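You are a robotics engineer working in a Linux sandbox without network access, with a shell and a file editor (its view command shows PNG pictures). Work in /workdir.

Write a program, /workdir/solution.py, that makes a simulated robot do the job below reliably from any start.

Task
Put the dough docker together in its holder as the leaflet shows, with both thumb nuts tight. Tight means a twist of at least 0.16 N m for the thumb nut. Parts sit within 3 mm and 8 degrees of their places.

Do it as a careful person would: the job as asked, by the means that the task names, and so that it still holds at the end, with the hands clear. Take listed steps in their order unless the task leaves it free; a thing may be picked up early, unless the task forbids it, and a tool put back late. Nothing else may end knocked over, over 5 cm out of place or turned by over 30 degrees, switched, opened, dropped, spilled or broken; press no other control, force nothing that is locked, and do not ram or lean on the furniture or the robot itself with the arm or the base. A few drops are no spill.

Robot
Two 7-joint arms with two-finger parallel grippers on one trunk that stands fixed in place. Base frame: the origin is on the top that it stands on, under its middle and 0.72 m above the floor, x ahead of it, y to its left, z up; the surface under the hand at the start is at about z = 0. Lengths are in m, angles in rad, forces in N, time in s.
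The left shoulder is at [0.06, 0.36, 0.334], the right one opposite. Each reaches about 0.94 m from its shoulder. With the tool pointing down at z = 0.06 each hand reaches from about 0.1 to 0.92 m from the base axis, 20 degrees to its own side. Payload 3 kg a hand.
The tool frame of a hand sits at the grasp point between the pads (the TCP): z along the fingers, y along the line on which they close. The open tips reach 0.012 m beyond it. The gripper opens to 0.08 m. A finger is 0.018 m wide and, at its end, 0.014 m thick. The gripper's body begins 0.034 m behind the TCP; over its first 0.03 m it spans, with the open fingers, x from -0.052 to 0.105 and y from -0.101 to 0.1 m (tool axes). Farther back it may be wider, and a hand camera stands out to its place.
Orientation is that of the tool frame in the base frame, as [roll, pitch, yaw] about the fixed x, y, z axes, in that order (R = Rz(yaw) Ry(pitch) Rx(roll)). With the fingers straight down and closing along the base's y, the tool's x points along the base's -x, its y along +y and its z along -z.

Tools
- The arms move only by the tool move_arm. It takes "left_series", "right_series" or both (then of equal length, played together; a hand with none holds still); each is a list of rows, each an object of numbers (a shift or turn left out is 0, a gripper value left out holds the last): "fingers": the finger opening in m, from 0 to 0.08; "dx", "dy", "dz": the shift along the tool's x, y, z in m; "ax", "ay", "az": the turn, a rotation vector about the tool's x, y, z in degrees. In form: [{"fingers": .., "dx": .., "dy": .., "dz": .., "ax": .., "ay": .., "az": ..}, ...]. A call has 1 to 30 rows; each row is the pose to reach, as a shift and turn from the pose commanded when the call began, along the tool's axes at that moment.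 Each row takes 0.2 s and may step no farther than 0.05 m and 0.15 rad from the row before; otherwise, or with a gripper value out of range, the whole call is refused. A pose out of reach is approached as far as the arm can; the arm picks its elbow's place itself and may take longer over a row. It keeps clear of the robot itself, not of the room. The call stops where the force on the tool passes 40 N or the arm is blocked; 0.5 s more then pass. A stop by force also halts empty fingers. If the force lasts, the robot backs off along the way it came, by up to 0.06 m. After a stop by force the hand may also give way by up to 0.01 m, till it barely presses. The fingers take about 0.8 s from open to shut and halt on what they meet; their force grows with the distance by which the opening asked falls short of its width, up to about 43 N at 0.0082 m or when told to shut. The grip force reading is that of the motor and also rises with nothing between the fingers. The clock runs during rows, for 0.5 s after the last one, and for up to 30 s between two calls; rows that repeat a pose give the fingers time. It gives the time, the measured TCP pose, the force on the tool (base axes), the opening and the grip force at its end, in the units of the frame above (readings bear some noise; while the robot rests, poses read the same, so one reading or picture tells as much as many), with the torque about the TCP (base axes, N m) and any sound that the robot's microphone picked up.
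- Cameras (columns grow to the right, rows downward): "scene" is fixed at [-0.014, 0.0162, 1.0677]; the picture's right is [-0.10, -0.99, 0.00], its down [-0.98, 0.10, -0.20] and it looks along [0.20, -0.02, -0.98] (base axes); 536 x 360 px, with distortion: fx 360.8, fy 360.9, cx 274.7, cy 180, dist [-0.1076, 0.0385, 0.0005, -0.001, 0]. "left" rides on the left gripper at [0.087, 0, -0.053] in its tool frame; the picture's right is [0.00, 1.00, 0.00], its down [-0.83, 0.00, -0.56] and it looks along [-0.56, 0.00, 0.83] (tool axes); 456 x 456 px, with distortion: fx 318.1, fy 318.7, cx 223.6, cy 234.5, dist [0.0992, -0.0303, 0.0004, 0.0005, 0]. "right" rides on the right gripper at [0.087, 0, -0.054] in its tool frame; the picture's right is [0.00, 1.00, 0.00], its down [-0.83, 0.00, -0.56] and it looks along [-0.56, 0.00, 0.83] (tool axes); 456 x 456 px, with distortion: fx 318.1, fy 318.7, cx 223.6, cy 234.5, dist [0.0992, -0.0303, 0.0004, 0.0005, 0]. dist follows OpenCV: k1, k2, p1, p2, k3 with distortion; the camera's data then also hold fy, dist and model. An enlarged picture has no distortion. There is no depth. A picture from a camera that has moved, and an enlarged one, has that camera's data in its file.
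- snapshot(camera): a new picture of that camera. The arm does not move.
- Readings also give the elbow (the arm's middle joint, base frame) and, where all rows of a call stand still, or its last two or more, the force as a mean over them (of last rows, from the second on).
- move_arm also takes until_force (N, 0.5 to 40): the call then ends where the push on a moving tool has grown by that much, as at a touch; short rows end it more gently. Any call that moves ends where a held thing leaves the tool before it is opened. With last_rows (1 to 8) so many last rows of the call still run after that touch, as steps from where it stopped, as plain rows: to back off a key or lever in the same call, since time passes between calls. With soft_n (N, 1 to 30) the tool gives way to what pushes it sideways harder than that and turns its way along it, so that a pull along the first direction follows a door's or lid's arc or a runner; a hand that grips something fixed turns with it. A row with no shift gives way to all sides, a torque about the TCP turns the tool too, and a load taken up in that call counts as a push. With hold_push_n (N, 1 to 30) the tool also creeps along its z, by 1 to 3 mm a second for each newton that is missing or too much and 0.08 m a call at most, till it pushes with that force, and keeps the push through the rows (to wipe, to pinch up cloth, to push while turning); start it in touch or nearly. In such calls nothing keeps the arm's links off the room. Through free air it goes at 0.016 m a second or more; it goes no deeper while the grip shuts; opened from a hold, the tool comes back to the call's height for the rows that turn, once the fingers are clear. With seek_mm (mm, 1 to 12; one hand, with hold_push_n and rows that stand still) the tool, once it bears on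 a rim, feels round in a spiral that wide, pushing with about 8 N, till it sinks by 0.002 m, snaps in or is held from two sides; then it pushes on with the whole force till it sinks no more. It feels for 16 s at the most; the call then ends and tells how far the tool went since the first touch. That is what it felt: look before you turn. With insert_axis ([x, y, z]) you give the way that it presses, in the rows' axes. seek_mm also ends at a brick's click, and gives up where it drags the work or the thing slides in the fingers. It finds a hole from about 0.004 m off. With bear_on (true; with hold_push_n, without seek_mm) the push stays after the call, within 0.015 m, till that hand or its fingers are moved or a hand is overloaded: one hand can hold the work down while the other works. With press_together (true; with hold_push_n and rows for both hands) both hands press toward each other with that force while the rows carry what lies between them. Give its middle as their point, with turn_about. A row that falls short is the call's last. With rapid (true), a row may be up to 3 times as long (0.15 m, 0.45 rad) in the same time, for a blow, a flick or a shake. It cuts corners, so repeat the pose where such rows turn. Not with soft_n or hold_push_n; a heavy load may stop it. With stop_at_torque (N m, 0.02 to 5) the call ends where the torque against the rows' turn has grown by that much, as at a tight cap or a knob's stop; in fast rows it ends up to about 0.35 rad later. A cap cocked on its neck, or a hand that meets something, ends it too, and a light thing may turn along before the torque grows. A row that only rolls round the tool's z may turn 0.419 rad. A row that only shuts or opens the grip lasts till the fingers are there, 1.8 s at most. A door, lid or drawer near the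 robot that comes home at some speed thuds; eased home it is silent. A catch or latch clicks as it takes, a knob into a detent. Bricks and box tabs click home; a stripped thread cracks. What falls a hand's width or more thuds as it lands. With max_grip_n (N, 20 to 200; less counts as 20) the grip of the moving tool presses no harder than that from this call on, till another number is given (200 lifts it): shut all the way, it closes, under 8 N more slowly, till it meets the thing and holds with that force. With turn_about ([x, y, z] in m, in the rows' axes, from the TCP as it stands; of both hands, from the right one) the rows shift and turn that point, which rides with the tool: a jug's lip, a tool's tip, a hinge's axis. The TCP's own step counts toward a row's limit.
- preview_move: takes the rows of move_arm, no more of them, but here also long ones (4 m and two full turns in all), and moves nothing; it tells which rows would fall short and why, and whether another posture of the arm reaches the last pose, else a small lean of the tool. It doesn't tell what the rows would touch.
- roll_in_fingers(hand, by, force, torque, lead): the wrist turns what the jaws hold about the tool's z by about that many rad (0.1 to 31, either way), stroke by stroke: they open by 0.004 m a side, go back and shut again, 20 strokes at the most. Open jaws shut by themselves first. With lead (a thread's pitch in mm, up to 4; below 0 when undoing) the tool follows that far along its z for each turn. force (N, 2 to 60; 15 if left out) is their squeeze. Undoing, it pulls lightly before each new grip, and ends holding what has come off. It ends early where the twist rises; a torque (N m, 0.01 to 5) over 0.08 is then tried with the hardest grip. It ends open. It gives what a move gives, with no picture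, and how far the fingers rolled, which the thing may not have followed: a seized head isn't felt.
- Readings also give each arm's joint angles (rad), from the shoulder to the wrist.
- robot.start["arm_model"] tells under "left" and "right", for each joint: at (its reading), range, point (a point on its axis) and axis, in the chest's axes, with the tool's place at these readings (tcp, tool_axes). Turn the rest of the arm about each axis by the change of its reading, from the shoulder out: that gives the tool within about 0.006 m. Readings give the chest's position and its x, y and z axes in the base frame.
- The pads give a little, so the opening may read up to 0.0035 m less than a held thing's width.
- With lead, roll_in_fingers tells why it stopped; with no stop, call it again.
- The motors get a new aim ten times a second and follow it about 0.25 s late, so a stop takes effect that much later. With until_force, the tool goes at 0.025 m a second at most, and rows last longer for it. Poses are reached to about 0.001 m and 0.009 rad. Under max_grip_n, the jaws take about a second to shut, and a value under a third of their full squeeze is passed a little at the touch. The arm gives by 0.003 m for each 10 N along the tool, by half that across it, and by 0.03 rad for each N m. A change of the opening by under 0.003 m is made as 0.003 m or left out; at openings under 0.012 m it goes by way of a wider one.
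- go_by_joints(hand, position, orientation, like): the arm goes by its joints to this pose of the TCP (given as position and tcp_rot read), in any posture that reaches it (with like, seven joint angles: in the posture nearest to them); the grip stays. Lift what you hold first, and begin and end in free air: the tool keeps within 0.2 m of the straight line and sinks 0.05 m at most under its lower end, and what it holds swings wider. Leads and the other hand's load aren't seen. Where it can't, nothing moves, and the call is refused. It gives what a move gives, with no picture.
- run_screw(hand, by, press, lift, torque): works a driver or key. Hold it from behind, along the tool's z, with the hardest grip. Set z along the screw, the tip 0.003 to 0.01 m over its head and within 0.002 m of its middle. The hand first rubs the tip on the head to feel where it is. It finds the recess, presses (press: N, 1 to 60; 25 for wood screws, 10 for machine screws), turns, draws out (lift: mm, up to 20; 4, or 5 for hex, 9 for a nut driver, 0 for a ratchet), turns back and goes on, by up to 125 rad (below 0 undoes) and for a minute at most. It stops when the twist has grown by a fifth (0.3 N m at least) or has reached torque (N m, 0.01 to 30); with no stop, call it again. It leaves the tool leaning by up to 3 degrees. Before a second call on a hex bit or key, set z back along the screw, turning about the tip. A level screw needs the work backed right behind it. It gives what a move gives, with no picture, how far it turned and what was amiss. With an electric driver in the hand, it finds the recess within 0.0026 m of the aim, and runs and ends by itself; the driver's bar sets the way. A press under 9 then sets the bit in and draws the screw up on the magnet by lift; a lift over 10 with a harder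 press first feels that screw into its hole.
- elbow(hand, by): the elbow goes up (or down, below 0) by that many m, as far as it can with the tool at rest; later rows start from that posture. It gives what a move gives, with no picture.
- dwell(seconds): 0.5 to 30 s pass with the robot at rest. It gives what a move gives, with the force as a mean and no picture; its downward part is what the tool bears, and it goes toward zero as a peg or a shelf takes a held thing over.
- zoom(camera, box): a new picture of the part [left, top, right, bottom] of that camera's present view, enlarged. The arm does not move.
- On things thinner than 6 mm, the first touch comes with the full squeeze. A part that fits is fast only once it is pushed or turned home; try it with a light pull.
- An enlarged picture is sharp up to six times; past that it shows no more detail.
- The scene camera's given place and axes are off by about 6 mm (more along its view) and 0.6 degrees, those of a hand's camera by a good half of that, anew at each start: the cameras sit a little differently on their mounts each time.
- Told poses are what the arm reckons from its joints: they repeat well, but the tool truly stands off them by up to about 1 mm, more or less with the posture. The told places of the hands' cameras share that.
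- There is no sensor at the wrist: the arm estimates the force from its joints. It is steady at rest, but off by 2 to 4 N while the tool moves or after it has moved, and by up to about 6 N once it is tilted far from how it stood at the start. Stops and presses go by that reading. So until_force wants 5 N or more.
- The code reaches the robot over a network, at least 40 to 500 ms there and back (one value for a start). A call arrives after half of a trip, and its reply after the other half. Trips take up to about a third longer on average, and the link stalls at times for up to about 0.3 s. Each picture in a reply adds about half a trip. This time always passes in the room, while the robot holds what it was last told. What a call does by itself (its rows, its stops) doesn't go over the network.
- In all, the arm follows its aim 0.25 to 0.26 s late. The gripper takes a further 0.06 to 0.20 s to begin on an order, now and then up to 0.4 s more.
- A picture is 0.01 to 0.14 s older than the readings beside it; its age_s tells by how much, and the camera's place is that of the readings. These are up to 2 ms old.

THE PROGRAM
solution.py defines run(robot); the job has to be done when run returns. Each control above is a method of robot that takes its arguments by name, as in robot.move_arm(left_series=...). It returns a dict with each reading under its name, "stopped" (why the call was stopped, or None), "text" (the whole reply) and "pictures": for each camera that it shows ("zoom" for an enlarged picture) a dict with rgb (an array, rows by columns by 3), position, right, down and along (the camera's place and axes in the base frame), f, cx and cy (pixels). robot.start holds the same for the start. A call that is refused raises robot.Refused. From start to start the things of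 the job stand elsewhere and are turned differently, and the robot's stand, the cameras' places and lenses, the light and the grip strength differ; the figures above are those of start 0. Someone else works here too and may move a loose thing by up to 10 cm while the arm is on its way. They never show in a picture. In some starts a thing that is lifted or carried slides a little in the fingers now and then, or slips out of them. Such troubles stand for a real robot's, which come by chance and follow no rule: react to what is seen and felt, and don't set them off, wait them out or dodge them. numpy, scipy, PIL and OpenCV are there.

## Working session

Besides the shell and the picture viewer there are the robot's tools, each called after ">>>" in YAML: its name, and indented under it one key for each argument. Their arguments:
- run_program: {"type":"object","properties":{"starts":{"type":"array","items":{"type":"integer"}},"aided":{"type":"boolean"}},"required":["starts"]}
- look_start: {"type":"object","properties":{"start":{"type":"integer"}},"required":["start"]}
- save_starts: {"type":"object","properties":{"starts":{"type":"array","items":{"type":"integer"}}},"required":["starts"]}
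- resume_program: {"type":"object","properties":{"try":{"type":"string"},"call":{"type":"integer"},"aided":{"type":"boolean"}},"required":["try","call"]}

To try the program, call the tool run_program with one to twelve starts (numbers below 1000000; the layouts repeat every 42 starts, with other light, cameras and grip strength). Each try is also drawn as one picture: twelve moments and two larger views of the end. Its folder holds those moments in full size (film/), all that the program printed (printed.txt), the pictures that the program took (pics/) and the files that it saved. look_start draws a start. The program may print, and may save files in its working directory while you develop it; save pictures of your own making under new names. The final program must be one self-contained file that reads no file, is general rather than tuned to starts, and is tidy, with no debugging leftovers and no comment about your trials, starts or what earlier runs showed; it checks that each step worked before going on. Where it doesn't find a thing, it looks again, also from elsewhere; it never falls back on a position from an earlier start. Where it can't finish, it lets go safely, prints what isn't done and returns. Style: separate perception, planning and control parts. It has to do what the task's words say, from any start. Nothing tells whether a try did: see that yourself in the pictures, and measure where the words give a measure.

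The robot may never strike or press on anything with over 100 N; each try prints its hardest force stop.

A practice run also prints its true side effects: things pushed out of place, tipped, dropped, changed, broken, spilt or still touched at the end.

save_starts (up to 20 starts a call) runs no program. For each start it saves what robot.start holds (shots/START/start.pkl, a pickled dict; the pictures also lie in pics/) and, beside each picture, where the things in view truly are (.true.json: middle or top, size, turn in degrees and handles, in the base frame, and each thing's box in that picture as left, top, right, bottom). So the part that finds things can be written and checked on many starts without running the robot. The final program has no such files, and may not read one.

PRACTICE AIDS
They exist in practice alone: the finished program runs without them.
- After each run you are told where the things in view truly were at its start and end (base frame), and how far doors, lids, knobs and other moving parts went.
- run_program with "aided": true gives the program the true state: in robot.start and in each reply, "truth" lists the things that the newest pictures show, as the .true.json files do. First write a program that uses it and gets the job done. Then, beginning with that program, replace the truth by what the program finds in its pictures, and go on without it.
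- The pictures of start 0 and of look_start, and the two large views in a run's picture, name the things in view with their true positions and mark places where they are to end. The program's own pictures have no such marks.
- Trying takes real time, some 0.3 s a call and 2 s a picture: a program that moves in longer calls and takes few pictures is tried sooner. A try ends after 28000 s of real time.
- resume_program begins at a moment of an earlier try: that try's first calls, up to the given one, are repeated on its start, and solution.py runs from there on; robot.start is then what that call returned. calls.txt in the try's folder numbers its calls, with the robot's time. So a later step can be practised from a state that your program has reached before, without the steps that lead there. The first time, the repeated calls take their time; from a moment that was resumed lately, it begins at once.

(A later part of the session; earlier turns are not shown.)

```bash
cd /workdir && cat src/e_plan.py
```

```text
# ======================================================================================
# Planning: the arms, the room they have, and the choice of a grasp
# ======================================================================================

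class ArmModel:
    """The kinematics of one arm, for many postures at once. The robot gives its own links a berth."""
    BERTH = 0.022
    EASY = np.array([0.0, 0.2, 0.0, 2.2, 0.0, 0.8, -0.6])
    ELBOW_SWING, ELBOW_RESERVE = 0.9, 0.07

    def __init__(self, start, side):
        model = start["arm_model"][side]
        chest = Pose(start["chest position"], np.transpose(start["chest axes"]))
        self.rest, self.limits = np.array(model["at"]), np.array(model["range"]).T
        self.limits[:, 2] = -self.ELBOW_SWING, self.ELBOW_SWING
        self.limits[1, 3] -= self.ELBOW_RESERVE
        self.points = chest @ model["point"]
        self.axes = np.array([axis / np.linalg.norm(axis) for axis in np.array(model["axis"]) @ chest.R.T])
        self.tool = chest @ Pose(model["tcp"], Rotation.from_matrix(np.transpose(model["tool_axes"])).as_matrix())

    def forward(self, angles):
        """The tool's positions and axes, and each joint's point and axis."""
        R, t = np.tile(np.eye(3), (len(angles), 1, 1)), np.zeros((len(angles), 3))
        points, axes = [], []
        for point, axis, change in zip(self.points, self.axes, (angles - self.rest).T):
            points.append(R @ point + t)
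            axes.append(R @ axis)
            R = R @ Rotation.from_rotvec(np.outer(change, axis)).as_matrix()
            t = points[-1] - R @ point
        return R @ self.tool.t + t, R @ self.tool.R, np.stack(points, 1), np.stack(axes, 1)

    def facing(self, poses):
        """Easy postures that face the poses and have the wrist rolled for them."""
        angles = np.tile(self.EASY, (len(poses), 1))
        ahead = np.array([pose.t for pose in poses]) - self.points[0]
        angles[:, 0] = np.arctan2(ahead[:, 1], ahead[:, 0]) * self.axes[0, 2]
        _, R, _, axes = self.forward(angles)
        roll = np.array([heading(pose) - heading(Pose(R=now)) for pose, now in zip(poses, R)]) * np.sign(axes[:, 6, 2])
        middle = self.limits[:, 6].mean()
        angles[:, 6] = np.clip(middle + wrap(angles[:, 6] + roll - middle), *self.limits[:, 6])
        return angles

    def solve(self, poses, seeds=None):
        """Joint angles for the poses, and how far they stay from their stops (below 0: out of reach)."""
        seeds = self.facing(poses) if seeds is None else np.broadcast_to(seeds, (len(poses), 7))
        goal_t, goal_R = np.array([pose.t for pose in poses]), np.array([pose.R for pose in poses])
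        angles = seeds.copy()
        for count in range(50):
            t, R, points, axes = self.forward(angles)
            error = np.c_[goal_t - t, 0.3 * turn_vector(goal_R @ R.transpose(0, 2, 1))]
            jacobian = np.concatenate([np.cross(axes, t[:, None] - points), 0.3 * axes], axis=2).transpose(0, 2, 1)
            inverse = np.linalg.solve(jacobian @ jacobian.transpose(0, 2, 1) + 1e-4 * np.eye(6), jacobian).transpose(0, 2, 1)
            wish = 0.5 * (np.clip(angles, self.limits[0] + 0.4, self.limits[1] - 0.4) - angles) + 0.04 * (seeds - angles)
            wish *= count < 42
            step = wish + np.einsum("nij,nj->ni", inverse, error - np.einsum("nij,nj->ni", jacobian, wish))
            angles = np.clip(angles + step / np.maximum(1, np.abs(step).max(axis=1, keepdims=True) / 0.3), *self.limits)
        margin = np.minimum(angles - self.limits[0], self.limits[1] - angles).min(axis=1)
        return angles, np.where(np.linalg.norm(error, axis=1) < MM, margin, -1.0)

    def forearm(self, angles):
        """Balls (centres, radii) that cover the arm from the elbow to the wrist."""
        _, R, points, axes = self.forward(angles)
        elbow, wrist, side = points[:, 3], points[:, 4], points[:, 4] - 0.075 * axes[:, 5]
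        knuckle = points[:, 6] - 0.107 * R[:, :, 2]
        centres = [elbow, 0.7 * elbow + 0.3 * wrist, 0.45 * elbow + 0.55 * wrist, 0.25 * elbow + 0.75 * side,
                   side, wrist, (wrist + knuckle) / 2, knuckle]
        return np.stack(centres, 1), np.array([0.11, 0.08, 0.07, 0.055, 0.056, 0.056, 0.056, 0.056])

    def whole(self, angles):
        """Balls that cover the arm in one posture from its shoulder to its hand."""
        t, _, points, axes = (found[0] for found in self.forward(angles[None]))
        centres, radii = self.forearm(angles[None])
        shoulder = [points[1] + s * out * axes[1] - drop * UP for s in (-1, 1) for out, drop in ((0.07, 0), (0.035, 0.08))]
        upper = [points[1] + share * (points[3] - points[1]) for share in (0.3, 0.6)]
        radii = np.r_[radii, [0.06] * 4, 0.08, 0.08, 0.12] + self.BERTH
        return np.vstack([centres[0], shoulder, upper, (t + points[6]) / 2]), radii


def lattice(xs, ys, zs, step=0.011):
    """Points on the level layers `zs` of a box."""
    spans = (np.linspace(low, high, int(np.ceil((high - low) / step)) + 1) for low, high in (xs, ys))
    return np.stack(np.meshgrid(*spans, zs), axis=-1).reshape(-1, 3)


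FINGER_TIP = 0.012
HAND_BODY = np.vstack([lattice((-0.022, 0.022), (-0.101, 0.101), (-0.034, -0.08)),
                       lattice((-0.03, 0.03), (-0.095, 0.095), (-0.115,), 0.02),
                       lattice((-0.052, -0.03), (-0.016, 0.016), (-0.042, -0.08)),
                       lattice((0.075, 0.098), (-0.013, 0.013), (-0.047,)),
                       lattice((0.03, 0.111), (-0.013, 0.013), (-0.067,), 0.014),
                       circle(45, -105)[0][::3] * MM, circle(45, -150)[0][::3] * MM])


def finger_points(opening, width):
    """Points on all that the fingers sweep as they close from this opening to this width."""
    one = np.vstack([lattice((-0.009, 0.009), (width / 2, opening / 2 + 0.014), (FINGER_TIP, 0.002), 0.007),
                     lattice((-0.011, 0.011), (width / 2, opening / 2 + 0.026), (-0.014,), 0.013)])
    return np.vstack([one, one * (1, -1, 1)])


@dataclass
class Block:
    """An upright box with rounded corners. `leeway` is how far the robot can steer its forearm round it by itself."""
    pose: Pose
    half: tuple
    radius: float
    top: float
    bottom: float = -1.0
    leeway: float = 0.0

    def distance(self, points):
        local = np.abs((points[..., :2] - self.pose.t[:2]) @ turn(self.pose.yaw * UP)[:2, :2])
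        beside = np.linalg.norm(np.maximum(local - self.half, 0), axis=-1) - self.radius
        above = np.maximum(points[..., 2] - self.top, self.bottom - points[..., 2])
        return np.hypot(np.maximum(beside, 0), np.maximum(above, 0)) + np.minimum(np.maximum(beside, above), 0)


def block_of(part):
    shape, lean = part.shape, part.pose.lean
    rise = shape.height / 2 * abs(np.cos(lean)) + shape.reach * np.sin(lean) + shape.half * abs(part.pose.R[2, 0])
    return Block(upright(part.middle, part.pose.yaw), (shape.half * MM, 0.0), shape.reach * MM, part.middle[2] + rise * MM)


def holder_blocks(frame, stack_top):
    """The holder with its rails and handle rest, and the frame with what is on its axle."""
    def block(back, front, half, radius, top):
        return Block(frame @ Pose([(back + front) / 2, 0, 0]), ((front - back) / 2, half), radius, top)

    tip, span = frame.t[2], STUD_SPAN * MM
    return [block(*HOLDER[0], HOLDER[1], 0, 0.011), block(HOLDER[0][0], 0.09, HOLDER[1], 0, 0.022),
            block(0.139, 0.164, 0.027, 0, 0.092), block(span, 0.19, 0, 0.016, 0.098),
            block(0, 0, 0, 0.005, tip), block(span, span, 0, 0.009, tip),
            block(0, 0, 0, Wheel.reach * MM, min(stack_top, tip - 0.029)),
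            block(0, span, 0, 0.014, stack_top * (stack_top > tip - 0.015))]


WALL_AHEAD = 0.448


def wall_blocks(frame):
    """The wall behind the holder, and the window sill that juts out from it."""
    return [Block(frame @ Pose([WALL_AHEAD + 1, 0, 0]), (1, 2), 0, 2.0),
            Block(frame @ Pose([WALL_AHEAD, -0.5, 0]), (0.046, 0.636), 0, 0.194, 0.15)]


def robot_blocks(models):
    """The columns under the shoulders, as wide as the robot takes them, and the trunk's foot, neck, bracket and pole."""
    columns = [Block(Pose(model.points[0]), (0, 0), *size)
               for model in models for size in ((0.104, 0.15, 0.035), (0.082, 0.33))]
    trunk = [Block(Pose(), (0, 0), 0.051, 0.052), Block(Pose([-0.035, 0, 0]), (0.072, 0.03), 0, 0.09),
             Block(Pose(), (0.069, 0.022), 0.004, 0.11, 0.088), Block(Pose(), (0, 0), 0.034, 0.11),
             Block(Pose([-0.05, 0, 0]), (0.05, 0), 0.022, 1.0)]
    return columns + [replace(block, leeway=0.03) for block in trunk]


def columns_under(points, known, step=6 * MM):
    """Fills the space under raised points, leaving out specks and the blocks that are known anyway."""
    points = points[np.min([block.distance(points) for block in known], axis=0) > 0.02]
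    cells, counts = np.unique(np.round(points / step), axis=0, return_counts=True)
    tree = cKDTree(cells)
    cells = cells[np.array([counts[near].sum() for near in tree.query_ball_point(cells, 2.5)]) >= 45]
    filled = [cell - (0, 0, drop) for cell in cells for drop in range(int(cell[2]))]
    return np.unique(np.reshape(filled + [(0, 0, -1000)], (-1, 3)), axis=0) * step


class Room:
    """What the hands must keep clear of."""
    FAR = 0.06

    def __init__(self, blocks, columns, balls=((), ())):
        self.blocks, self.columns, self.balls = blocks, columns, balls

    def distance(self, points, lenient=False):
        flat = points.reshape(-1, 3)
        nearest = np.minimum(self.columns.query(flat, distance_upper_bound=2 * self.FAR)[0] - 3 * MM, 2 * self.FAR)
        middle = flat.mean(axis=0)
        reach = np.linalg.norm(flat - middle, axis=1).max() + 2 * self.FAR
        for block in self.blocks:
            if block.distance(middle) < reach:
                nearest = np.minimum(nearest, block.distance(flat) + lenient * block.leeway)
        for centre, radius in zip(*self.balls):
            if np.linalg.norm(centre - middle) - radius < reach:
                nearest = np.minimum(nearest, np.linalg.norm(flat - centre, axis=1) - radius)
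        return nearest.reshape(points.shape[:-1])

    def around(self, poses, points):
        """For each tool pose, the least room around points that ride with the tool."""
        return self.distance(np.array([pose @ points for pose in poses])).min(axis=1)

    def around_arm(self, model, angles, lenient=False):
        centres, radii = model.forearm(angles)
        return (self.distance(centres[:, 2:], lenient) - radii[2:]).min(axis=1)

    def around_swing(self, model, start, stop):
        """The least room around the forearm and the hand while the joints turn evenly between two postures."""
        postures = np.linspace(start, stop, 20)
        poses = [Pose(t, R) for t, R in zip(*model.forward(postures)[:2])]
        hand = np.vstack([HAND_BODY[::3], finger_points(WIDEST, 0.0)[::3]])
        return min(self.around_arm(model, postures).min(), self.around(poses, hand).min())


TRAVEL_HEIGHT, BEND_HEIGHT = 0.28, 0.07
WIDTHS = {"collar": 0.025, "spacer": 0.022, "wheel": 0.057, "plate": 0.028, "nut": 0.026}
WIDEST, SPARE_OPENING = 0.08, 0.012


@dataclass
class Reach:
    """A tool pose near the top, with the posture in which the arm comes to rest above it.

    The fingers come down with `opening` and close to `width` there.
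    """
    side: str
    pose: Pose
    opening: float
    width: float
    angles: np.ndarray
    cost: float

    @property
    def closes(self):
        return self.width < self.opening

    def is_like(self, other):
        return (self.side == other.side and np.linalg.norm(self.pose.t - other.pose.t) < 0.015
                and np.linalg.norm(turn_vector(self.pose.R @ other.pose.R.T)) < 17 * DEG)


def backed_off(pose, height):
    """The pose drawn back to this height: along the fingers while it is below the bend, then straight up."""
    along = min(height, max(BEND_HEIGHT, pose.t[2]))
    return pose.shifted(pose.R[:, 2] * (along - pose.t[2]) / pose.R[2, 2]).at_height(height)


def shortfall(have, want):
    return np.maximum(0, 1 - have / want) ** 2


def rate_reaches(side, model, room, poses, opening, width):
    """The poses that the arm can come down to, and close its fingers at, with room to spare."""
    if not poses:
        return []
    fingers = room.around(poses, finger_points(opening, width))
    body = np.full(len(poses), room.FAR)
    free = np.flatnonzero(fingers > 1 * MM)
    for rise in (0, 0.025, 0.06, 0.11, 0.18, 0.26):
        if len(free):
            raised = [backed_off(poses[i], poses[i].t[2] + rise) for i in free]
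            points = np.vstack([HAND_BODY, finger_points(opening, opening)]) if rise > 0.05 else HAND_BODY
            body[free] = np.minimum(body[free], room.around(raised, points))
            free = free[body[free] > 3 * MM]
    if not len(free):
        return []
    poses = [poses[i] for i in free]
    angles, (margin, arm, steered) = None, np.ones((3, len(poses)))
    for share in (0, 0.4, 1):
        angles, spare = model.solve([backed_off(pose, pose.t[2] + share * (TRAVEL_HEIGHT - pose.t[2])) for pose in poses], angles)
        margin, arm = np.minimum(margin, spare), np.minimum(arm, room.around_arm(model, angles))
        steered = np.minimum(steered, room.around_arm(model, angles, lenient=True))
    stretch = np.array([apart(pose.t, model.points[0]) for pose in poses])
    costs = (shortfall(fingers[free], 0.008) + 2 * shortfall(body[free], 0.025) + 2 * shortfall(arm, 0.03)
             + 1.5 * shortfall(margin, 0.35) + 2 * np.maximum(0, stretch - 0.55)
             + 0.06 * np.abs([heading(pose) for pose in poses]))
    return [Reach(side, pose, opening, width, posture, cost) for pose, posture, cost, ok
            in zip(poses, angles, costs, (margin > 0.04) & (steered > 0)) if ok]


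def can_hover(model, room, pose):
    """Whether the arm reaches a pose high over the top with room to spare."""
    angles, margin = model.solve([pose])
    return margin[0] > 0.05 and min(room.around([pose], HAND_BODY)[0], room.around_arm(model, angles)[0]) > 0.02


def tips_at(point, yaw, tilt, height, aside=0.0, ahead=0.0):
    """The tool pose whose fingertips have a point this far aside and ahead, and their lowest edge at this height."""
    R = pointing_down(yaw, tilt)
    return Pose(point - R @ (-ahead, aside, 0.008), R).at_height(height + FINGER_TIP * np.cos(tilt) + 0.009 * abs(np.sin(tilt)))


def is_upright(tool):
    """Whether a hand leans little enough to lower a part over the studs."""
    return -5 * DEG < tilt_of(tool) < 20 * DEG and abs(tool.R[2, 1]) < 0.2


def follow(tool, part, before):
    """A tool pose that was planned for a part at the pose `before`, moved along with the part."""
    spin = wrap(part.pose.yaw - before.yaw, part.shape.period) if part.shape.period and not part.astray else 0.0
    shift = part.middle - middle_of(part.shape, before)
    return tool.turned(spin * UP, before.t).shifted(shift * (1, 1, part.astray and part.middle[2] > 0.012))


def grasp_yaws(part, count=24):
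    """A wheel is taken by two pins on each side, and the plate across its width."""
    if part.kind == "wheel":
        return part.pose.yaw + (np.arange(12) + 0.5) * Wheel.PITCH
    if part.kind == "plate":
        return part.pose.yaw + np.arange(2) * np.pi
    return np.arange(count) * 2 * np.pi / count


TILTS = np.arange(-30, 49, 3) * DEG
SOME_TILTS = np.array([-30, -18, -6, 6, 18, 33, 48]) * DEG


def righting(shape, held):
    """The tilt at which a hand holds a part as nearly upright as it can, and the lean that is left then."""
    rises = np.array([pointing_down(0, tilt)[2] @ held.R[:, 2] for tilt in TILTS])
    rises = np.abs(rises) if shape.reversible else rises
    return TILTS[rises.argmax()], np.arccos(min(rises.max(), 1.0))


def hold_on(part, tool):
    """How much of what the fingers would touch lies on their pads: of a line across the rim, or between two pins."""
    line = np.linspace(-1, 1, 9) * MM
    if part.kind == "wheel":
        touch = part.middle + np.outer(7 * line, np.cross(part.pose.R[:, 2], tool.R[:, 1]))
    else:
        touch = part.pose @ np.outer(4 * line - 5 * MM, UP)
    x, _, z = (tool.inverse() @ touch).T
    return np.mean((np.abs(x) < 0.008) & (z < FINGER_TIP - 1 * MM) & (z > -0.005))


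def stray_grasps(part, models, rooms):
    """Ways to take by its rim a part that lies anyhow, so that the hand can lay it down as flat as may be."""
    def askew(yaw):
        across = turn(yaw * UP)[:, 1] @ part.pose.R
        return np.hypot(across[2], across[0] * (part.kind == "plate"))

    yaws = np.arange(72) * 5 * DEG
    yaws = yaws[[askew(yaw) < min(map(askew, yaws)) + 0.1 for yaw in yaws]]
    heights = {max(0.0015, part.middle[2] - depth) for depth in (0.012, 0.007, 0.0035, 0.002)}
    poses = [tips_at(part.middle, yaw, tilt, height, 0.0, ahead) for yaw in yaws[::1 + len(yaws) // 30]
             for tilt in SOME_TILTS for height in heights for ahead in (-0.004, 0.0, 0.004)]
    poses = [pose for pose in poses if hold_on(part, pose) > (0.8 if part.kind == "wheel" else 0.4)]
    width = WIDTHS[part.kind]
    grasps = [grasp for side in rooms for grasp in rate_reaches(side, models[side], rooms[side], poses, width + SPARE_OPENING, width)]
    for grasp in grasps:
        tilt, left = righting(part.shape, grasp.pose.inverse() @ part.pose)
        grasp.cost += (5 * left + 0.3 * (abs(tilt) + abs(tilt_of(grasp.pose))) + 3 * askew(heading(grasp.pose))
                       + 2 * (1 - hold_on(part, grasp.pose)) + 30 * np.linalg.norm(part.middle - grasp.pose @ (0.003 * UP)))
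    return grasps


def plan_grasps(part, models, rooms, failed=()):
    """Ways to take a part, leaving out those like any that failed.

    Where an upright hand is cramped, it tilts, takes the plate near an end, or stands aside with
    its fingers wide open, so that they sweep the part to their middle as they close.
    """
    if part.astray:
        return [grasp for grasp in stray_grasps(part, models, rooms) if not any(map(grasp.is_like, failed))]
    width, height = WIDTHS[part.kind], 0.005 if part.kind == "nut" else 0.0015
    sweep = (WIDEST - width - SPARE_OPENING) / 2
    ends = part.pose @ np.outer((-0.024, 0, 0.024) if part.kind == "plate" else (0,), (1, 0, 0))
    steep, middle = (0, -25, -18, -10, 30, 44), [part.pose.t]
    tiers = ((middle, (0,), 0, 0, 24, 0.0), (middle, (14,), 0, 0, 24, 0.35), (middle, (0, 14), sweep, 0, 24, 0.6),
             (ends, steep, 0, 0, 24, 0.9), (ends, steep, sweep, 0, 24, 1.2), (ends, (-30, 48), sweep + 0.003, 0, 72, 4.0),
             (ends, (-30, -25, -18), sweep, 0.004, 72, 5.0))
    grasps = []
    for points, tilts, aside, ahead, count, extra in tiers:
        if not any(grasp.cost < extra for grasp in grasps):
            poses = [tips_at(point, yaw, tilt * DEG, height, offset, ahead) for point in points
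                     for yaw in grasp_yaws(part, count) for tilt in tilts for offset in {-aside, aside}]
            opening = WIDEST if aside else width + SPARE_OPENING
            for side in rooms:
                for grasp in rate_reaches(side, models[side], rooms[side], poses, opening, width):
                    grasp.cost += extra + 0.4 * abs(tilt_of(grasp.pose))
                    if not any(grasp.is_like(other) for other in failed):
                        grasps.append(grasp)
    return grasps


def openness(part, place, room, models):
    """How well a part could be taken at a place: the room of an upright hand, less for a place close to the robot."""
    shaft = np.vstack([HAND_BODY[::2] - (0, 0, rise) for rise in (0, 0.1, 0.2)])
    free = room.around([tips_at(place, yaw, 0.0, 0.002) for yaw in grasp_yaws(part)], shaft).max()
    shoulder = min(apart(place, model.points[0]) for model in models.values())
    return min(free, 0.03) - 0.5 * max(0.0, 0.16 - place[0]) - 0.5 * max(0.0, 0.2 - shoulder)


def free_shifts(part, room, ahead):
    """The shifts by which a part can slide this way."""
    block, found = block_of(part), []
    middles = part.pose @ np.outer(np.linspace(-1, 1, 5) * block.half[0], (1, 0, 0)) - 4 * MM * UP
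    for shift in np.outer((0.02, 0.04, 0.06, 0.08), ahead):
        if room.distance(middles + shift).min() < block.radius + 0.004 or (part.pose.t + shift)[0] < min(part.pose.t[0], 0.08):
            break
        found.append(shift)
    return found


def pushing_poses(part, yaw, opening):
    """Tool poses that stand behind a part with the closed fingertips, or with one of the open ones."""
    block, ahead = block_of(part), turn(yaw * UP)[:, 0]
    behind = block.radius + block.half[0] * abs(ahead @ part.pose.R[:, 0]) + 0.005
    aside, thick = (opening / 2 + 0.007, 0.007) if opening else (0.0, 0.014)
    poses = [tips_at(part.pose.t - (behind + half) * ahead, yaw + quarter * np.pi / 2, tilt * DEG, 0.002, offset)
             for quarter, half in enumerate((0.01, thick) * 2) for tilt in (0, -14, -25, 20, 40) for offset in {-aside, aside}]
    return [pose for pose in poses if block.distance(pose @ finger_points(opening, opening)).min() > 1 * MM]


def plan_slide(part, models, rooms, failed=()):
    """The best way to drag or push a part out into the open, as a reach and a shift, or None."""
    def best_two(reaches):
        return sorted((reach for reach in reaches if not any(map(reach.is_like, failed))), key=lambda reach: reach.cost)[:2]

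    def gain(shift):
        return np.diff([openness(part, part.pose.t + share * shift, rooms[SIDES[0]], models) for share in (0, 1)])[0]

    grasps, slides = plan_grasps(part, models, rooms, failed), []
    for yaw in part.pose.yaw + np.arange(12) * np.pi / 6:
        shifts = free_shifts(part, rooms[SIDES[0]], turn(yaw * UP)[:, 0])
        gains = [gain(shift) for shift in shifts]
        for side, room in rooms.items() if max(gains, default=-1) > -MM else ():
            pushes = [push for opening in (0.0, WIDEST)
                      for push in rate_reaches(side, models[side], room, pushing_poses(part, yaw, opening), opening, opening)]
            for reach in best_two(grasp for grasp in grasps if grasp.side == side) + best_two(pushes):
                stops = [reach.pose.shifted(1.08 * shift) for shift in shifts]
                way, cost = rate_reaches(side, models[side], room, stops, reach.opening, reach.width), reach.cost
                for stop, wanted, shift, gained in zip(way, stops, shifts, gains):
                    if stop.pose is not wanted:
                        break
                    cost = max(cost, stop.cost)
                    if gained > -MM:
                        slides.append((cost + (not reach.closes) - 150 * gained, reach, shift))
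    return min(slides, key=lambda slide: slide[0])[1:] if slides else None


def plan_rake(part, frame, models, rooms, failed=()):
    """The best way to draw a part off the holder with the closed fingertips on top of it, as a reach and a shift, or None."""
    aside = (frame.inverse() @ part.middle)[1]
    out = np.sign(aside) * turn(frame.yaw * UP)[:, 1]
    poses = [tips_at(part.middle + share * part.shape.radius * MM * out, yaw, tilt, part.middle[2] + 1 * MM, offset)
             for share in (0.2, 0.6) for yaw in frame.yaw + np.arange(24) * np.pi / 12 for tilt in SOME_TILTS
             for offset in (0.0, -0.008, 0.008)]
    rakes = [rake for side in rooms for rake in rate_reaches(side, models[side], rooms[side], poses, 0.0, 0.0)
             if not any(map(rake.is_like, failed))]
    shift = max(0.02, HOLDER[1] + part.shape.reach * MM - abs(aside)) * out - 1.5 * MM * UP
    return (min(rakes, key=lambda rake: rake.cost + 100 * apart(rake.pose @ (FINGER_TIP * UP), part.middle)), shift) if rakes else None


def plan_legs(model, angles, like):
    """Poses and postures, high and drawn in, that split a wide swing into legs which the joints can turn evenly."""
    count = int(abs(like[0] - angles[0]) / 1.2) + 1
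    postures, legs = np.linspace(angles, like, count + 1), []
    for posture, t, R in list(zip(postures, *model.forward(postures)[:2]))[1:-1]:
        out = (t - model.points[0]) * (1, 1, 0)
        pose = Pose(model.points[0] + 0.44 * out / np.linalg.norm(out), R).at_height(max(t[2], TRAVEL_HEIGHT + 0.03))
        legs.append((pose, model.solve([pose], posture)[0][0]))
    return legs


def plan_swing(model, room, here, angles, there, like):
    """The ends of a swing and the posture at its far end; ends near the wall are drawn back until there is room."""
    swings = []
    for back in (0.0, 0.04, 0.08, 0.12, 0.17):
        start, stop = (pose.shifted(np.clip(pose.t[0] - 0.38, 0, back) * np.array([-1, 0, 0.25])) for pose in (here, there))
        postures = model.solve([start, stop], np.array([angles, like]))[0] if back else (angles, like)
        swings.append((room.around_swing(model, *postures), start, stop, postures[1]))
        if swings[-1][0] > 0.025:
            break
    return max(swings, key=lambda swing: swing[0])[1:]


def plan_rests(kind, side, model, room, tilt):
    """Open places on the top where a hand with this tilt can put down what it holds, the best first."""
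    spots = lattice((0.15, 0.47), (-0.36, 0.36), (0.005,), 0.02)
    reach = {"wheel": 0.029, "plate": 0.05}.get(kind, 0.013)
    costs = (2 * shortfall(room.distance(spots) - reach, 0.04) + 3 * shortfall(room.distance(spots + 0.05 * UP), 0.12)
             + 0.3 * np.abs(spots[:, 1]))
    rests = []
    for i in [i for i in np.argsort(costs) if room.distance(spots[i]) > reach + 0.008][:60:2]:
        poses = [tips_at(spots[i], yaw, tilt, 0.003) for yaw in np.arange(6) * np.pi / 3]
        for rest in rate_reaches(side, model, room, poses, WIDTHS[kind] + SPARE_OPENING, 0.0):
            rest.cost += costs[i]
            rests.append(rest)
    return sorted(rests, key=lambda rest: rest.cost)


def plan_nudge(wheel, seat, side, model, room):
    """Tool poses that bring a corner of the closed fingertips between two pins and turn the wheel to its seat."""
    error = wrap(wheel.yaw - seat.yaw, Wheel.PITCH)

    def wedge(gap, corner, radius, off):
        R = pointing_down(gap + np.pi - corner * np.pi / 4, -12 * DEG)
        point = wheel.at_height(seat.t[2] - 4 * MM).t + radius * np.array([np.cos(gap + off), np.sin(gap + off), 0])
        return Pose(point - R @ (-0.009, corner * 0.014, FINGER_TIP - 2.5 * MM), R)

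    ways = []
    for gap in seat.yaw + (np.arange(12) + 0.5) * Wheel.PITCH:
        for corner in (-1, 1):
            way = [wedge(gap, corner, *stop) for stop in ((0.037, error), (0.026, error), (0.0235, -0.15 * error), (0.037, 0))]
            reaches = rate_reaches(side, model, room, way[:3], 0.0, 0.0)
            if len(reaches) == 3:
                ways.append((max(reach.cost for reach in reaches), reaches[0], way))
    return min(ways, key=lambda way: way[0])[1:] if ways else None


def deepest_over_studs(tool, frame):
    """The lowest height of the tool at which the hand's body still clears the tips of both studs."""
    body = tool @ HAND_BODY
    tips = frame @ np.array([[0, 0, 0], [STUD_SPAN * MM, 0, 0]])
    over = np.linalg.norm(body[:, None, :2] - tips[:, :2], axis=2).min(axis=1) < 0.014
    return frame.t[2] + 0.006 - np.min(body[over, 2] - tool.t[2], initial=0.034)
```

```bash
cd /workdir && cat src/f_control.py && cat src/d_survey.py
```

```text
# ======================================================================================
# Control: one arm with its gripper and camera
# ======================================================================================

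class GaveUp(Exception):
    """A step could not be done; the text says what is the matter."""


class Slipped(Exception):
    """What a hand carried is no longer between its fingers."""


class Hand:
    SOFT_GRIP, NUT_GRIP = 20, 34
    GENTLE_STEP = 0.012
    PARKING_YAW = 120 * DEG

    def __init__(self, robot, side, room):
        self.robot, self.side, self.room = robot, side, room
        self.model = ArmModel(robot.start, side)
        self.lens = robot.start["pictures"][side]
        self.mount, self.tip_height = Pose(), TIP_HEIGHT
        self.load = None
        self.read(robot.start)
        self.camera = self.pose.inverse() @ View(self.lens, Pose()).told
        aside = upright(self.model.points[0] * (1, 1, 0), self.PARKING_YAW * (1 if side == "left" else -1))
        self.parking = aside @ Pose((0.48, 0, 0.48), pointing_down(0))
        self.parked_balls = self.model.whole(self.model.solve([self.parking])[0][0])

    def read(self, reply):
        def reading(name):
            return np.array(reply[f"{self.side}_{name}"], float)

        self.pose = Pose(reading("position"), Rotation.from_euler("xyz", reading("tcp_rot")).as_matrix())
        self.angles, self.width = reading("joint angles"), float(reading("grip_width"))
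        self.moment = float(reading("moment")[2])
        self.stopped = reply.get("stopped")
        if self.load and not self.holds(self.load):
            kind, self.load = self.load, None
            raise Slipped(f"the {kind} slipped out of the {self.side} hand")

    def is_at(self, pose, near=3 * MM, aligned=2 * DEG):
        return (np.linalg.norm(pose.t - self.pose.t) < near
                and np.linalg.norm(turn_vector(pose.R @ self.pose.R.T)) < aligned)

    def play(self, rows, **options):
        rows = [{key: float(value) for key, value in row.items()} for row in rows]
        self.read(self.robot.move_arm(**{f"{self.side}_series": rows}, **options))

    def move(self, *poses, opening=None, step=0.045, **options):
        """Goes through the poses along straight lines. Returns whether it came to the last."""
        way = []
        for here, there in zip((self.pose, *poses), poses):
            swing = turn_vector(there.R @ here.R.T)
            count = int(max(np.linalg.norm(there.t - here.t) / step, np.linalg.norm(swing) / 0.14)) + 1
            way += [here.turned(share * swing).shifted(share * (there.t - here.t)) for share in np.arange(1, count + 1) / count]
        fingers = {} if opening is None else {"fingers": opening}
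        for first in range(0, len(way), 30):
            rows = [self.pose.inverse() @ pose for pose in way[first:first + 30]]
            self.play([dict(zip(("dx", "dy", "dz", "ax", "ay", "az"), np.r_[row.t, turn_vector(row.R) / DEG]), **fingers)
                       for row in rows], **options)
            if self.stopped or not self.is_at(way[first:first + 30][-1], 4 * MM):
                return False
        return True

    def feel(self, *poses, force=8):
        """Like `move`, but slowly, and ends at a touch."""
        return self.move(*poses, step=0.005, until_force=force)

    def home_in(self, pose):
        """Takes up what the arm's friction leaves of a move."""
        for _ in range(3):
            if apart(pose.t, self.pose.t) > 0.4 * MM:
                self.move(pose)

    def rise(self, height, opening=None):
        """Draws back to at least this height."""
        if self.pose.t[2] < height - 5 * MM:
            bend = np.clip(BEND_HEIGHT, self.pose.t[2], height)
            self.move(backed_off(self.pose, bend), backed_off(self.pose, height), opening=opening)

    def sink(self, pose, opening=None):
        """Comes down to a pose from above it, gently. Returns whether it is there."""
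        heights = (self.pose.t[2] - 0.02, max(BEND_HEIGHT, pose.t[2]))
        return self.move(*(backed_off(pose, height) for height in heights), pose, opening=opening, step=self.GENTLE_STEP)

    def swing(self, pose, like, halvings=2):
        """Goes to a pose by the joints, in stages if the robot will not do it in one. Returns whether nothing stopped it."""
        try:
            self.read(self.robot.go_by_joints(hand=self.side, position=pose.t.tolist(), like=like.tolist(),
                                              orientation=Rotation.from_matrix(pose.R).as_euler("xyz").tolist()))
            return not self.stopped
        except self.robot.Refused:
            if not halvings:
                return self.move(pose)
        posture = (self.angles + like) / 2
        t, R = (found[0] for found in self.model.forward(posture[None])[:2])
        midway = Pose(t, R).at_height(max(t[2], TRAVEL_HEIGHT))
        return self.swing(midway, posture, halvings - 1) and self.swing(pose, like, halvings - 1)

    def travel(self, pose, like=None):
        """Goes high over the top to a pose. Returns whether it is there."""
        self.rise(TRAVEL_HEIGHT)
        if self.pose.t[2] < TRAVEL_HEIGHT - 0.04:
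            away = (self.pose.t - self.model.points[0]) * (1, 1, 0)
            if not self.move(self.pose.shifted(0.04 * away / np.linalg.norm(away)).at_height(TRAVEL_HEIGHT), step=self.GENTLE_STEP):
                return False
        like = self.model.solve([pose])[0][0] if like is None else like
        for goal, posture in (*plan_legs(self.model, self.angles, like), (pose, like)):
            start, stop, posture = plan_swing(self.model, self.room, self.pose, self.angles, goal, posture)
            if not self.is_at(start):
                self.move(start, step=0.03)
            if not self.swing(stop, posture):
                return False
        if not self.is_at(pose, 0.01):
            self.move(pose, step=0.02)
        return self.is_at(pose, 0.01, 5 * DEG)

    def park(self):
        if not (self.is_at(self.parking, 0.03, 10 * DEG) or any(self.travel(self.parking) for _ in range(3))):
            raise GaveUp(f"the {self.side} arm cannot get out of the way")

    def grip(self, force=SOFT_GRIP):
        self.play([{"fingers": 0.0}], max_grip_n=force)

    def open(self, opening=WIDEST):
        self.load = None
        self.play([{"fingers": opening}])

    def holds(self, kind):
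        return -6 * MM < self.width - WIDTHS[kind] < 3 * MM

    def room_to_roll(self):
        """How far the wrist can roll back and forth, forth being clockwise as seen from above."""
        _, R, _, axes = self.model.forward(self.angles[None])
        return np.sort((self.model.limits[:, 6] + (0.35, -0.35) - self.angles[6]) * np.sign(axes[0, 6] @ R[0, :, 2]))

    def roll(self, angle, step=0.4, lead=0.0, press=0.0):
        """Rolls about the fingers' axis and follows a thread of this lead."""
        count = int(abs(angle) / step) + 1
        self.play([{"az": share / DEG, "dz": press + lead * share / (2 * np.pi)}
                   for share in angle * np.arange(1, count + 1) / count])

    def roll_until_twist(self, rise, step=0.33):
        """Rolls on in short steps until the twist has risen by this much, or the wrist has no more room.

        Returns the angle that it rolled.
        """
        moments = [self.moment]
        while self.room_to_roll()[1] > step and moments[-1] < min(moments[-4:]) + rise:
            self.roll(step, step=0.17, lead=THREAD_LEAD)
            moments.append(self.moment)
        return step * (len(moments) - 1)

    def let_go_twist(self, opening):
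        """Opens, and tells the twist that the fingers bore: the arm's bias cancels in the difference."""
        held = self.moment
        self.open(opening)
        return held - self.moment

    def zoom(self, box):
        reply = self.robot.zoom(camera=self.side, box=[int(edge) for edge in box])
        return View(reply["pictures"]["zoom"], self.mount)

    def look_wide(self):
        return self.zoom((0, 0, *self.lens["rgb"].shape[1::-1]))

    def look_at(self, point, radius):
        """An enlarged picture of the ball of this radius round a point."""
        size = self.lens["rgb"].shape[0]
        local = (self.pose @ self.camera @ self.mount).inverse() @ point
        flat = local[:2] / local[2]
        pixel = (self.lens["cx"], self.lens["cy"]) + self.lens["f"] * flat * (1 + self.lens["dist"][0] * flat @ flat)
        half = int(np.clip(self.lens["f"] * radius / local[2] * np.sqrt(1 + flat @ flat), size / 12, size / 2))
        middle = np.clip(np.round(pixel), half, size - half)
        return self.zoom((*(middle - half), *(middle + half)))

    def aimed_at(self, point, distance, yaw, tilt):
        """The tool pose that has a point in the middle of the picture, at this distance."""
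        R = pointing_down(yaw, tilt)
        return Pose(point - R @ (self.camera @ (distance * UP)), R)


# ======================================================================================
# Perception: what lies and stands on the top
# ======================================================================================

@dataclass(eq=False)
class Part:
    kind: str
    pose: Pose
    score: float
    snags: int = 0

    @property
    def shape(self):
        return SHAPES[self.kind]

    @property
    def middle(self):
        return middle_of(self.shape, self.pose)

    @property
    def astray(self):
        """Whether it lies otherwise than flat on the top."""
        return self.pose.lean > 6 * DEG or self.pose.t[2] > (self.shape.height + 5) * MM


def past_fingers(view):
    """The mask of the pixels that the open fingers leave free."""
    columns, rows = np.meshgrid(*((np.arange(n) - c) / view.f for n, c in zip(view.size, view.centre)))
    return (rows < 0.23) | ((np.abs(columns) < 0.28) & (rows < 0.5))


def looks_like(view, kind, pose):
    """Whether a part at this pose has the colour of its kind, and a dark hole."""
    shape = SHAPES[kind]
    hole = np.array([shape.half * MM, 0.0, 0.0])
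    face = view.project(pose @ (hole + circle(8.7, 0)[0] * MM))
    red, blue, bright = np.median(sample(view.tints, face)[:, 0], axis=0)
    rim, inside = (np.median(sample(view.image, pixels).max(axis=2))
                   for pixels in (face, view.project(pose @ (hole + circle(0.5 * shape.bore, 0)[0] * MM))))
    if kind == "spacer":
        return red > 0.4 and blue > -0.45
    if kind == "collar":
        return blue < -0.3 and 0.03 < red < -0.55 * blue
    darkest = {"wheel": -0.1, "nut": -0.9, "plate": -3.0}[kind]
    return np.hypot(red, blue) < 0.2 and bright > darkest and inside < 0.93 * rim


class Plan:
    """A wide view redrawn as seen from straight above, true to scale on the level plane at height z."""
    STEP = 1.4 * MM

    def __init__(self, view, z):
        self.z = z
        height = view.camera.t[2] - z
        rays = view.rays([(u, v) for u in (0, view.size[0]) for v in (0, view.centre[1] + 0.5 * view.f)])
        corners = np.clip(rays[:, :2] / np.maximum(-rays[:, 2:], 1e-3), -1.1, 1.1) * height + view.camera.t[:2]
        self.corner = corners.min(axis=0)
        self.count = tuple((np.ptp(corners, axis=0) / self.STEP + 8).astype(int).tolist())
        cells = np.array([[self.STEP, 0, self.corner[0]], [0, self.STEP, self.corner[1]], [0, 0, 1]])
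        self.to_pixels = view.plane_map(z) @ cells
        self.valid = cv2.erode(self.redraw(past_fingers(view).astype(np.float32)), np.ones((5, 5), np.uint8)) > 0.99
        blur = 0.4 * self.STEP * view.f / height
        image = cv2.GaussianBlur(view.image, (0, 0), blur) if blur > 0.6 else view.image
        self.field = Slopes(self.redraw(image), 0.8, self.valid).field * self.valid[..., None]

    def redraw(self, image):
        return cv2.warpPerspective(image, self.to_pixels, self.count, flags=cv2.WARP_INVERSE_MAP | cv2.INTER_LINEAR)

    def matches(self, shape, least=0.3):
        """The poses at which the edges look like the shape's from above."""
        points, tangents = shape.edges(UP)
        maps = np.array([match_map(self.field, (turned @ points)[:, :2] / self.STEP,
                                   (turned @ np.cross(tangents, UP))[:, :2], np.zeros(2))
                         for turned in (upright(np.zeros(3), yaw) for yaw in shape.yaws)])
        best = maps.max(axis=0)
        peaks = np.argwhere((best > least) & self.valid & (best == cv2.dilate(best, np.ones((11, 11), np.uint8))))
        return [upright([*(self.corner + self.STEP * np.array([column, row])), self.z],
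                        shape.yaws[maps[:, row, column].argmax()]) for row, column in peaks]


LYING = (5 * MM, 5 * MM, 0.4 * MM, 0.003, 0.003, 0.1)
ANYHOW = (5 * MM, 5 * MM, 2 * MM, 0.2, 0.2, 0.2)


def overlap(one, other):
    """Whether two sightings cannot be two parts that lie side by side."""
    return gap(other, one.pose.t[None])[0] < 0.5 * one.shape.radius * MM


def gap(part, points):
    """The level distances of points from a part's outline, below zero inside it."""
    local = np.abs(upright(part.middle, part.pose.yaw).inverse() @ points) / MM
    return (np.hypot(np.maximum(0, local[:, 0] - part.shape.half), local[:, 1]) - part.shape.reach) * MM


def differs(part, pose):
    """Whether a pose is further from a part's than two sightings of it would be."""
    spin = wrap(pose.yaw - part.pose.yaw, part.shape.period) if part.shape.period else 0.0
    return bool(apart(pose.t, part.pose.t) > 6 * MM or abs(spin) > 8 * DEG)


def best_apart(parts):
    """The best of the sightings that leave each other room."""
    kept = []
    for part in sorted(parts, key=lambda part: -part.score):
        if not any(overlap(part, other) or overlap(other, part) for other in kept):
            kept.append(part)
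    return kept


def parts_in(view):
    """The parts that seem to lie flat on the top in one wide view."""
    plans, found = {}, []
    for kind, shape in SHAPES.items():
        z = shape.height * MM
        plans[z] = plans.get(z) or Plan(view, z)
        for pose in plans[z].matches(shape):
            if looks_like(view, kind, pose):
                fit = refine(view, shape, pose, pose, LYING, reaches=(2, 1.5), blur=0.8)
                found.append(Part(kind, fit.pose, fit.score / shape.usual_score))
    return best_apart(part for part in found if part.score > 0.55)


def parts_in_all(views):
    """The parts that several wide views agree on; a score is the mean over a part's three best views."""
    sightings = [part for view in views for part in parts_in(view)]
    merged = []
    for part in best_apart(sightings):
        scores = sorted(other.score for other in sightings
                        if other.kind == part.kind and np.linalg.norm(other.pose.t - part.pose.t) < 5 * MM)
        merged.append(Part(part.kind, part.pose, sum(scores[-3:]) / 3))
    return [part for part in merged if part.score > 0.28]


def new_spots(before, view, kind, known):
    """Where a view shows something of a kind's colour that an earlier view from there did not.

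    What lies within the hull of the `known` points is left out.
    """
    shift, near = before.plane_map(0.01) @ np.linalg.inv(view.plane_map(0.01)), np.ones((3, 3), np.uint8)
    old = cv2.warpPerspective(before.tints, shift, view.image.shape[1::-1], flags=cv2.WARP_INVERSE_MAP | cv2.INTER_LINEAR,
                              borderMode=cv2.BORDER_REPLICATE)
    change = view.tints - np.clip(view.tints, cv2.erode(old, near), cv2.dilate(old, near))
    red, blue, brighter = view.tints[..., 0], view.tints[..., 1], change[..., 2]
    grey = np.hypot(red, blue) < 0.3
    coloured = {"spacer": (red > 0.35) & (red > -1.6 * blue), "collar": (blue < -0.3) & (red < -0.55 * blue),
                "wheel": grey & (brighter > 0), "plate": grey & (brighter < 0), "nut": grey}[kind]
    edged = cv2.blur(np.linalg.norm(view.slopes(1.0).field, axis=2), (5, 5)) > 0.4
    new = ((np.linalg.norm(change, axis=2) > 0.2) & coloured & edged & past_fingers(view)).astype(np.uint8)
    cv2.fillConvexPoly(new, cv2.convexHull(view.project(known).astype(np.int32)), 0)
    new = cv2.dilate(cv2.morphologyEx(new, cv2.MORPH_OPEN, np.ones((2, 2), np.uint8)), np.ones((7, 7), np.uint8))
    _, _, stats, middles = cv2.connectedComponentsWithStats(new)
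    return [view.on_level(middle, 0.012) for middle in middles[1:][stats[1:, cv2.CC_STAT_AREA] > 150]]


def likeliest_first(spots):
    """One spot for each cluster of spots, the largest cluster first."""
    clusters = [[other for other in spots if np.linalg.norm(other - spot) < 0.025] for spot in spots]
    middles = []
    for cluster in sorted(clusters, key=len, reverse=True):
        if all(np.linalg.norm(np.mean(cluster, axis=0) - middle) > 0.02 for middle in middles):
            middles.append(np.mean(cluster, axis=0))
    return middles


def attitudes(shape, lean):
    """Axes with which a part may lie at this lean."""
    return [turn(lean * turn(towards * UP)[:, 0]) @ turn(yaw * UP) for yaw in shape.yaws[::2]
            for towards in np.linspace(0, 2 * np.pi, max(1, round((12 if shape.period else 30) * np.sin(lean))), endpoint=False)]


def at_best_depth(views, shape, pose, eye, heights):
    """Moves a pose along its sight line from `eye` to the height at which the views agree with it best."""
    middle = middle_of(shape, pose)
    poses = [pose.shifted((middle - eye) * (z - middle[2]) / (middle - eye)[2]) for z in heights]
    return max((Fit(pose, sum(fit_score(view, shape, pose) for view in views)) for pose in poses), key=lambda fit: fit.score)


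def stray_in(views, kind, spot):
    """The part, lying anyhow near a spot, that enlarged views from several sides agree on best."""
    shape, coarse, guesses, parts = SHAPES[kind], [view.shrunk(2) for view in views], [], []
    for view in coarse:
        for lean in np.arange(0, 91 if shape.reversible else 181, 22.5) * DEG:
            fit = locate(view, shape, [placed(shape, spot, R) for R in attitudes(shape, lean)], 0.025, ANYHOW)
            guesses.append(at_best_depth(coarse, shape, fit.pose, view.camera.t, spot[2] + np.arange(-0.008, 0.04, 0.003)))
    for guess in sorted(guesses, key=lambda fit: -fit.score)[:6]:
        fits = [locate(view, shape, [guess.pose], 0.003, (0.002, 0.002, 0.001, 0.1, 0.1, 0.1)) for view in views]
        view, fit = max(zip(views, fits), key=lambda pair: pair[1].score)
        heights = middle_of(shape, fit.pose)[2] + np.arange(-4, 4.1, 0.5) * MM
        pose = at_best_depth(views, shape, fit.pose, view.camera.t, heights).pose
        pose = turned_over(shape, pose) if shape.reversible and pose.R[2, 2] < 0 else pose
        parts.append(Part(kind, pose, np.mean(sorted(fit.score for fit in fits)[-3:])))
    return max(parts, key=lambda part: part.score)


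class Grid:
    """Square cells over the part of the top that the arms reach."""
    LOW, HIGH = np.array([-0.16, -0.72]), np.array([0.92, 0.72])

    def __init__(self, step):
        self.step = step
        self.count = tuple(np.ceil((self.HIGH - self.LOW) / step).astype(int).tolist())
        self.to_top = np.array([[step, 0, self.LOW[0]], [0, step, self.LOW[1]], [0, 0, 1]])
        self.cells = self.LOW + step * np.dstack(np.meshgrid(*map(np.arange, self.count)))

    def redraw(self, view, image, z):
        """An image of a view as it falls on the cells of the level plane at height z."""
        ahead = view.camera.inverse() @ np.dstack([self.cells, np.full(self.cells.shape[:2], z)])
        return (ahead[..., 2] > 0) * cv2.warpPerspective(image.astype(np.float32), view.plane_map(z) @ self.to_top,
                                                        self.count, flags=cv2.WARP_INVERSE_MAP | cv2.INTER_LINEAR)


HOLDER = ((-0.044, 0.206), 0.039)
SLOT = ((-0.014, 0.066), 0.014)
TIP_HEIGHT = 0.164


def within(points, box, margin=0.0):
    (back, front), half = box
    return (points[..., 0] > back - margin) & (points[..., 0] < front + margin) & (np.abs(points[..., 1]) < half + margin)


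def find_holder(views):
    """A rough pose of the frame, from the holder's long patch of wood with the slot at one end."""
    grid = Grid(4 * MM)
    wood, seen = 0.0, 0.0
    for view in views:
        red, blue = view.tints[..., 0], view.tints[..., 1]
        free = past_fingers(view)
        wood += grid.redraw(view, free & (red > 0.18) & (blue < -0.18) & (red < -1.6 * blue), 0.018)
        seen += grid.redraw(view, free, 0.018)
    wood = ((wood / np.maximum(seen, 1)) ** 2).astype(np.float32)
    around = grid.step * np.dstack(np.meshgrid(*[np.arange(-60, 61)] * 2, 0)).reshape(121, 121, 3)
    best = Fit(Pose(), -1.0)
    for yaw in np.arange(0, 360, 3) * DEG:
        local = around @ turn(yaw * UP)
        slot = within(local, SLOT)
        board = within(local, HOLDER) & ~slot
        rim = within(local, HOLDER, 0.016) & ~within(local, HOLDER)
        pattern = board / board.sum() - 0.7 * rim / rim.sum() - 0.3 * slot / slot.sum()
        _, score, _, (column, row) = cv2.minMaxLoc(cv2.filter2D(wood, -1, pattern, borderType=cv2.BORDER_CONSTANT))
        if score > best.score:
            best = Fit(upright([*grid.cells[row, column], TIP_HEIGHT], yaw), score)
    return best


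def raised_points(views):
    """Points on whatever stands above the top, by sweeping level planes through views taken side by side."""
    def patch(image):
        return cv2.blur(image, (7, 7))

    first, others = views[0], views[1:]
    greys = [cv2.GaussianBlur(view.image.mean(axis=2), (0, 0), 0.8) for view in views]
    mean = patch(greys[0])
    spread = np.maximum(patch(greys[0] ** 2) - mean ** 2, 0)
    grain = 4 * np.quantile(spread, 0.2) + 2e-5
    eye = first.camera.t[2]
    levels = eye - 1 / np.linspace(1 / (eye + 0.03), 1 / (eye - 0.29), 100)
    free = past_fingers(first).astype(np.float32)
    likeness = np.ones((len(levels), *mean.shape), np.float32)
    for alike, z in zip(likeness, levels):
        for view, grey in zip(others, greys[1:]):
            shift = view.plane_map(z) @ np.linalg.inv(first.plane_map(z))
            moved, there = (cv2.warpPerspective(image, shift, mean.shape[::-1], flags=cv2.WARP_INVERSE_MAP | cv2.INTER_LINEAR)
                            for image in (grey, free))
            moved_mean = patch(moved)
            shared = patch(moved * greys[0]) - moved_mean * mean
            np.minimum(alike, (patch(there) > 0.99) * 2 * shared / (spread + patch(moved ** 2) - moved_mean ** 2 + grain), out=alike)
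    level, best = likeness.argmax(axis=0), likeness.max(axis=0)
    for index, alike in enumerate(likeness):
        alike[np.abs(level - index) <= 3] = 0
    sure = (best > 0.8) & (1 - likeness.max(axis=0) > 2 * (1 - best)) & (patch(free) > 0.99) & (level < len(levels) - 1)
    steady = np.where(sure, 16 * (level + 10), 0).astype(np.int16)
    cv2.filterSpeckles(steady, 0, 40, 16)
    rows, columns = np.nonzero((steady > 0) & (levels[level] > 0.028))
    return first.on_level(np.c_[columns, rows], levels[level[rows, columns]][:, None])
```

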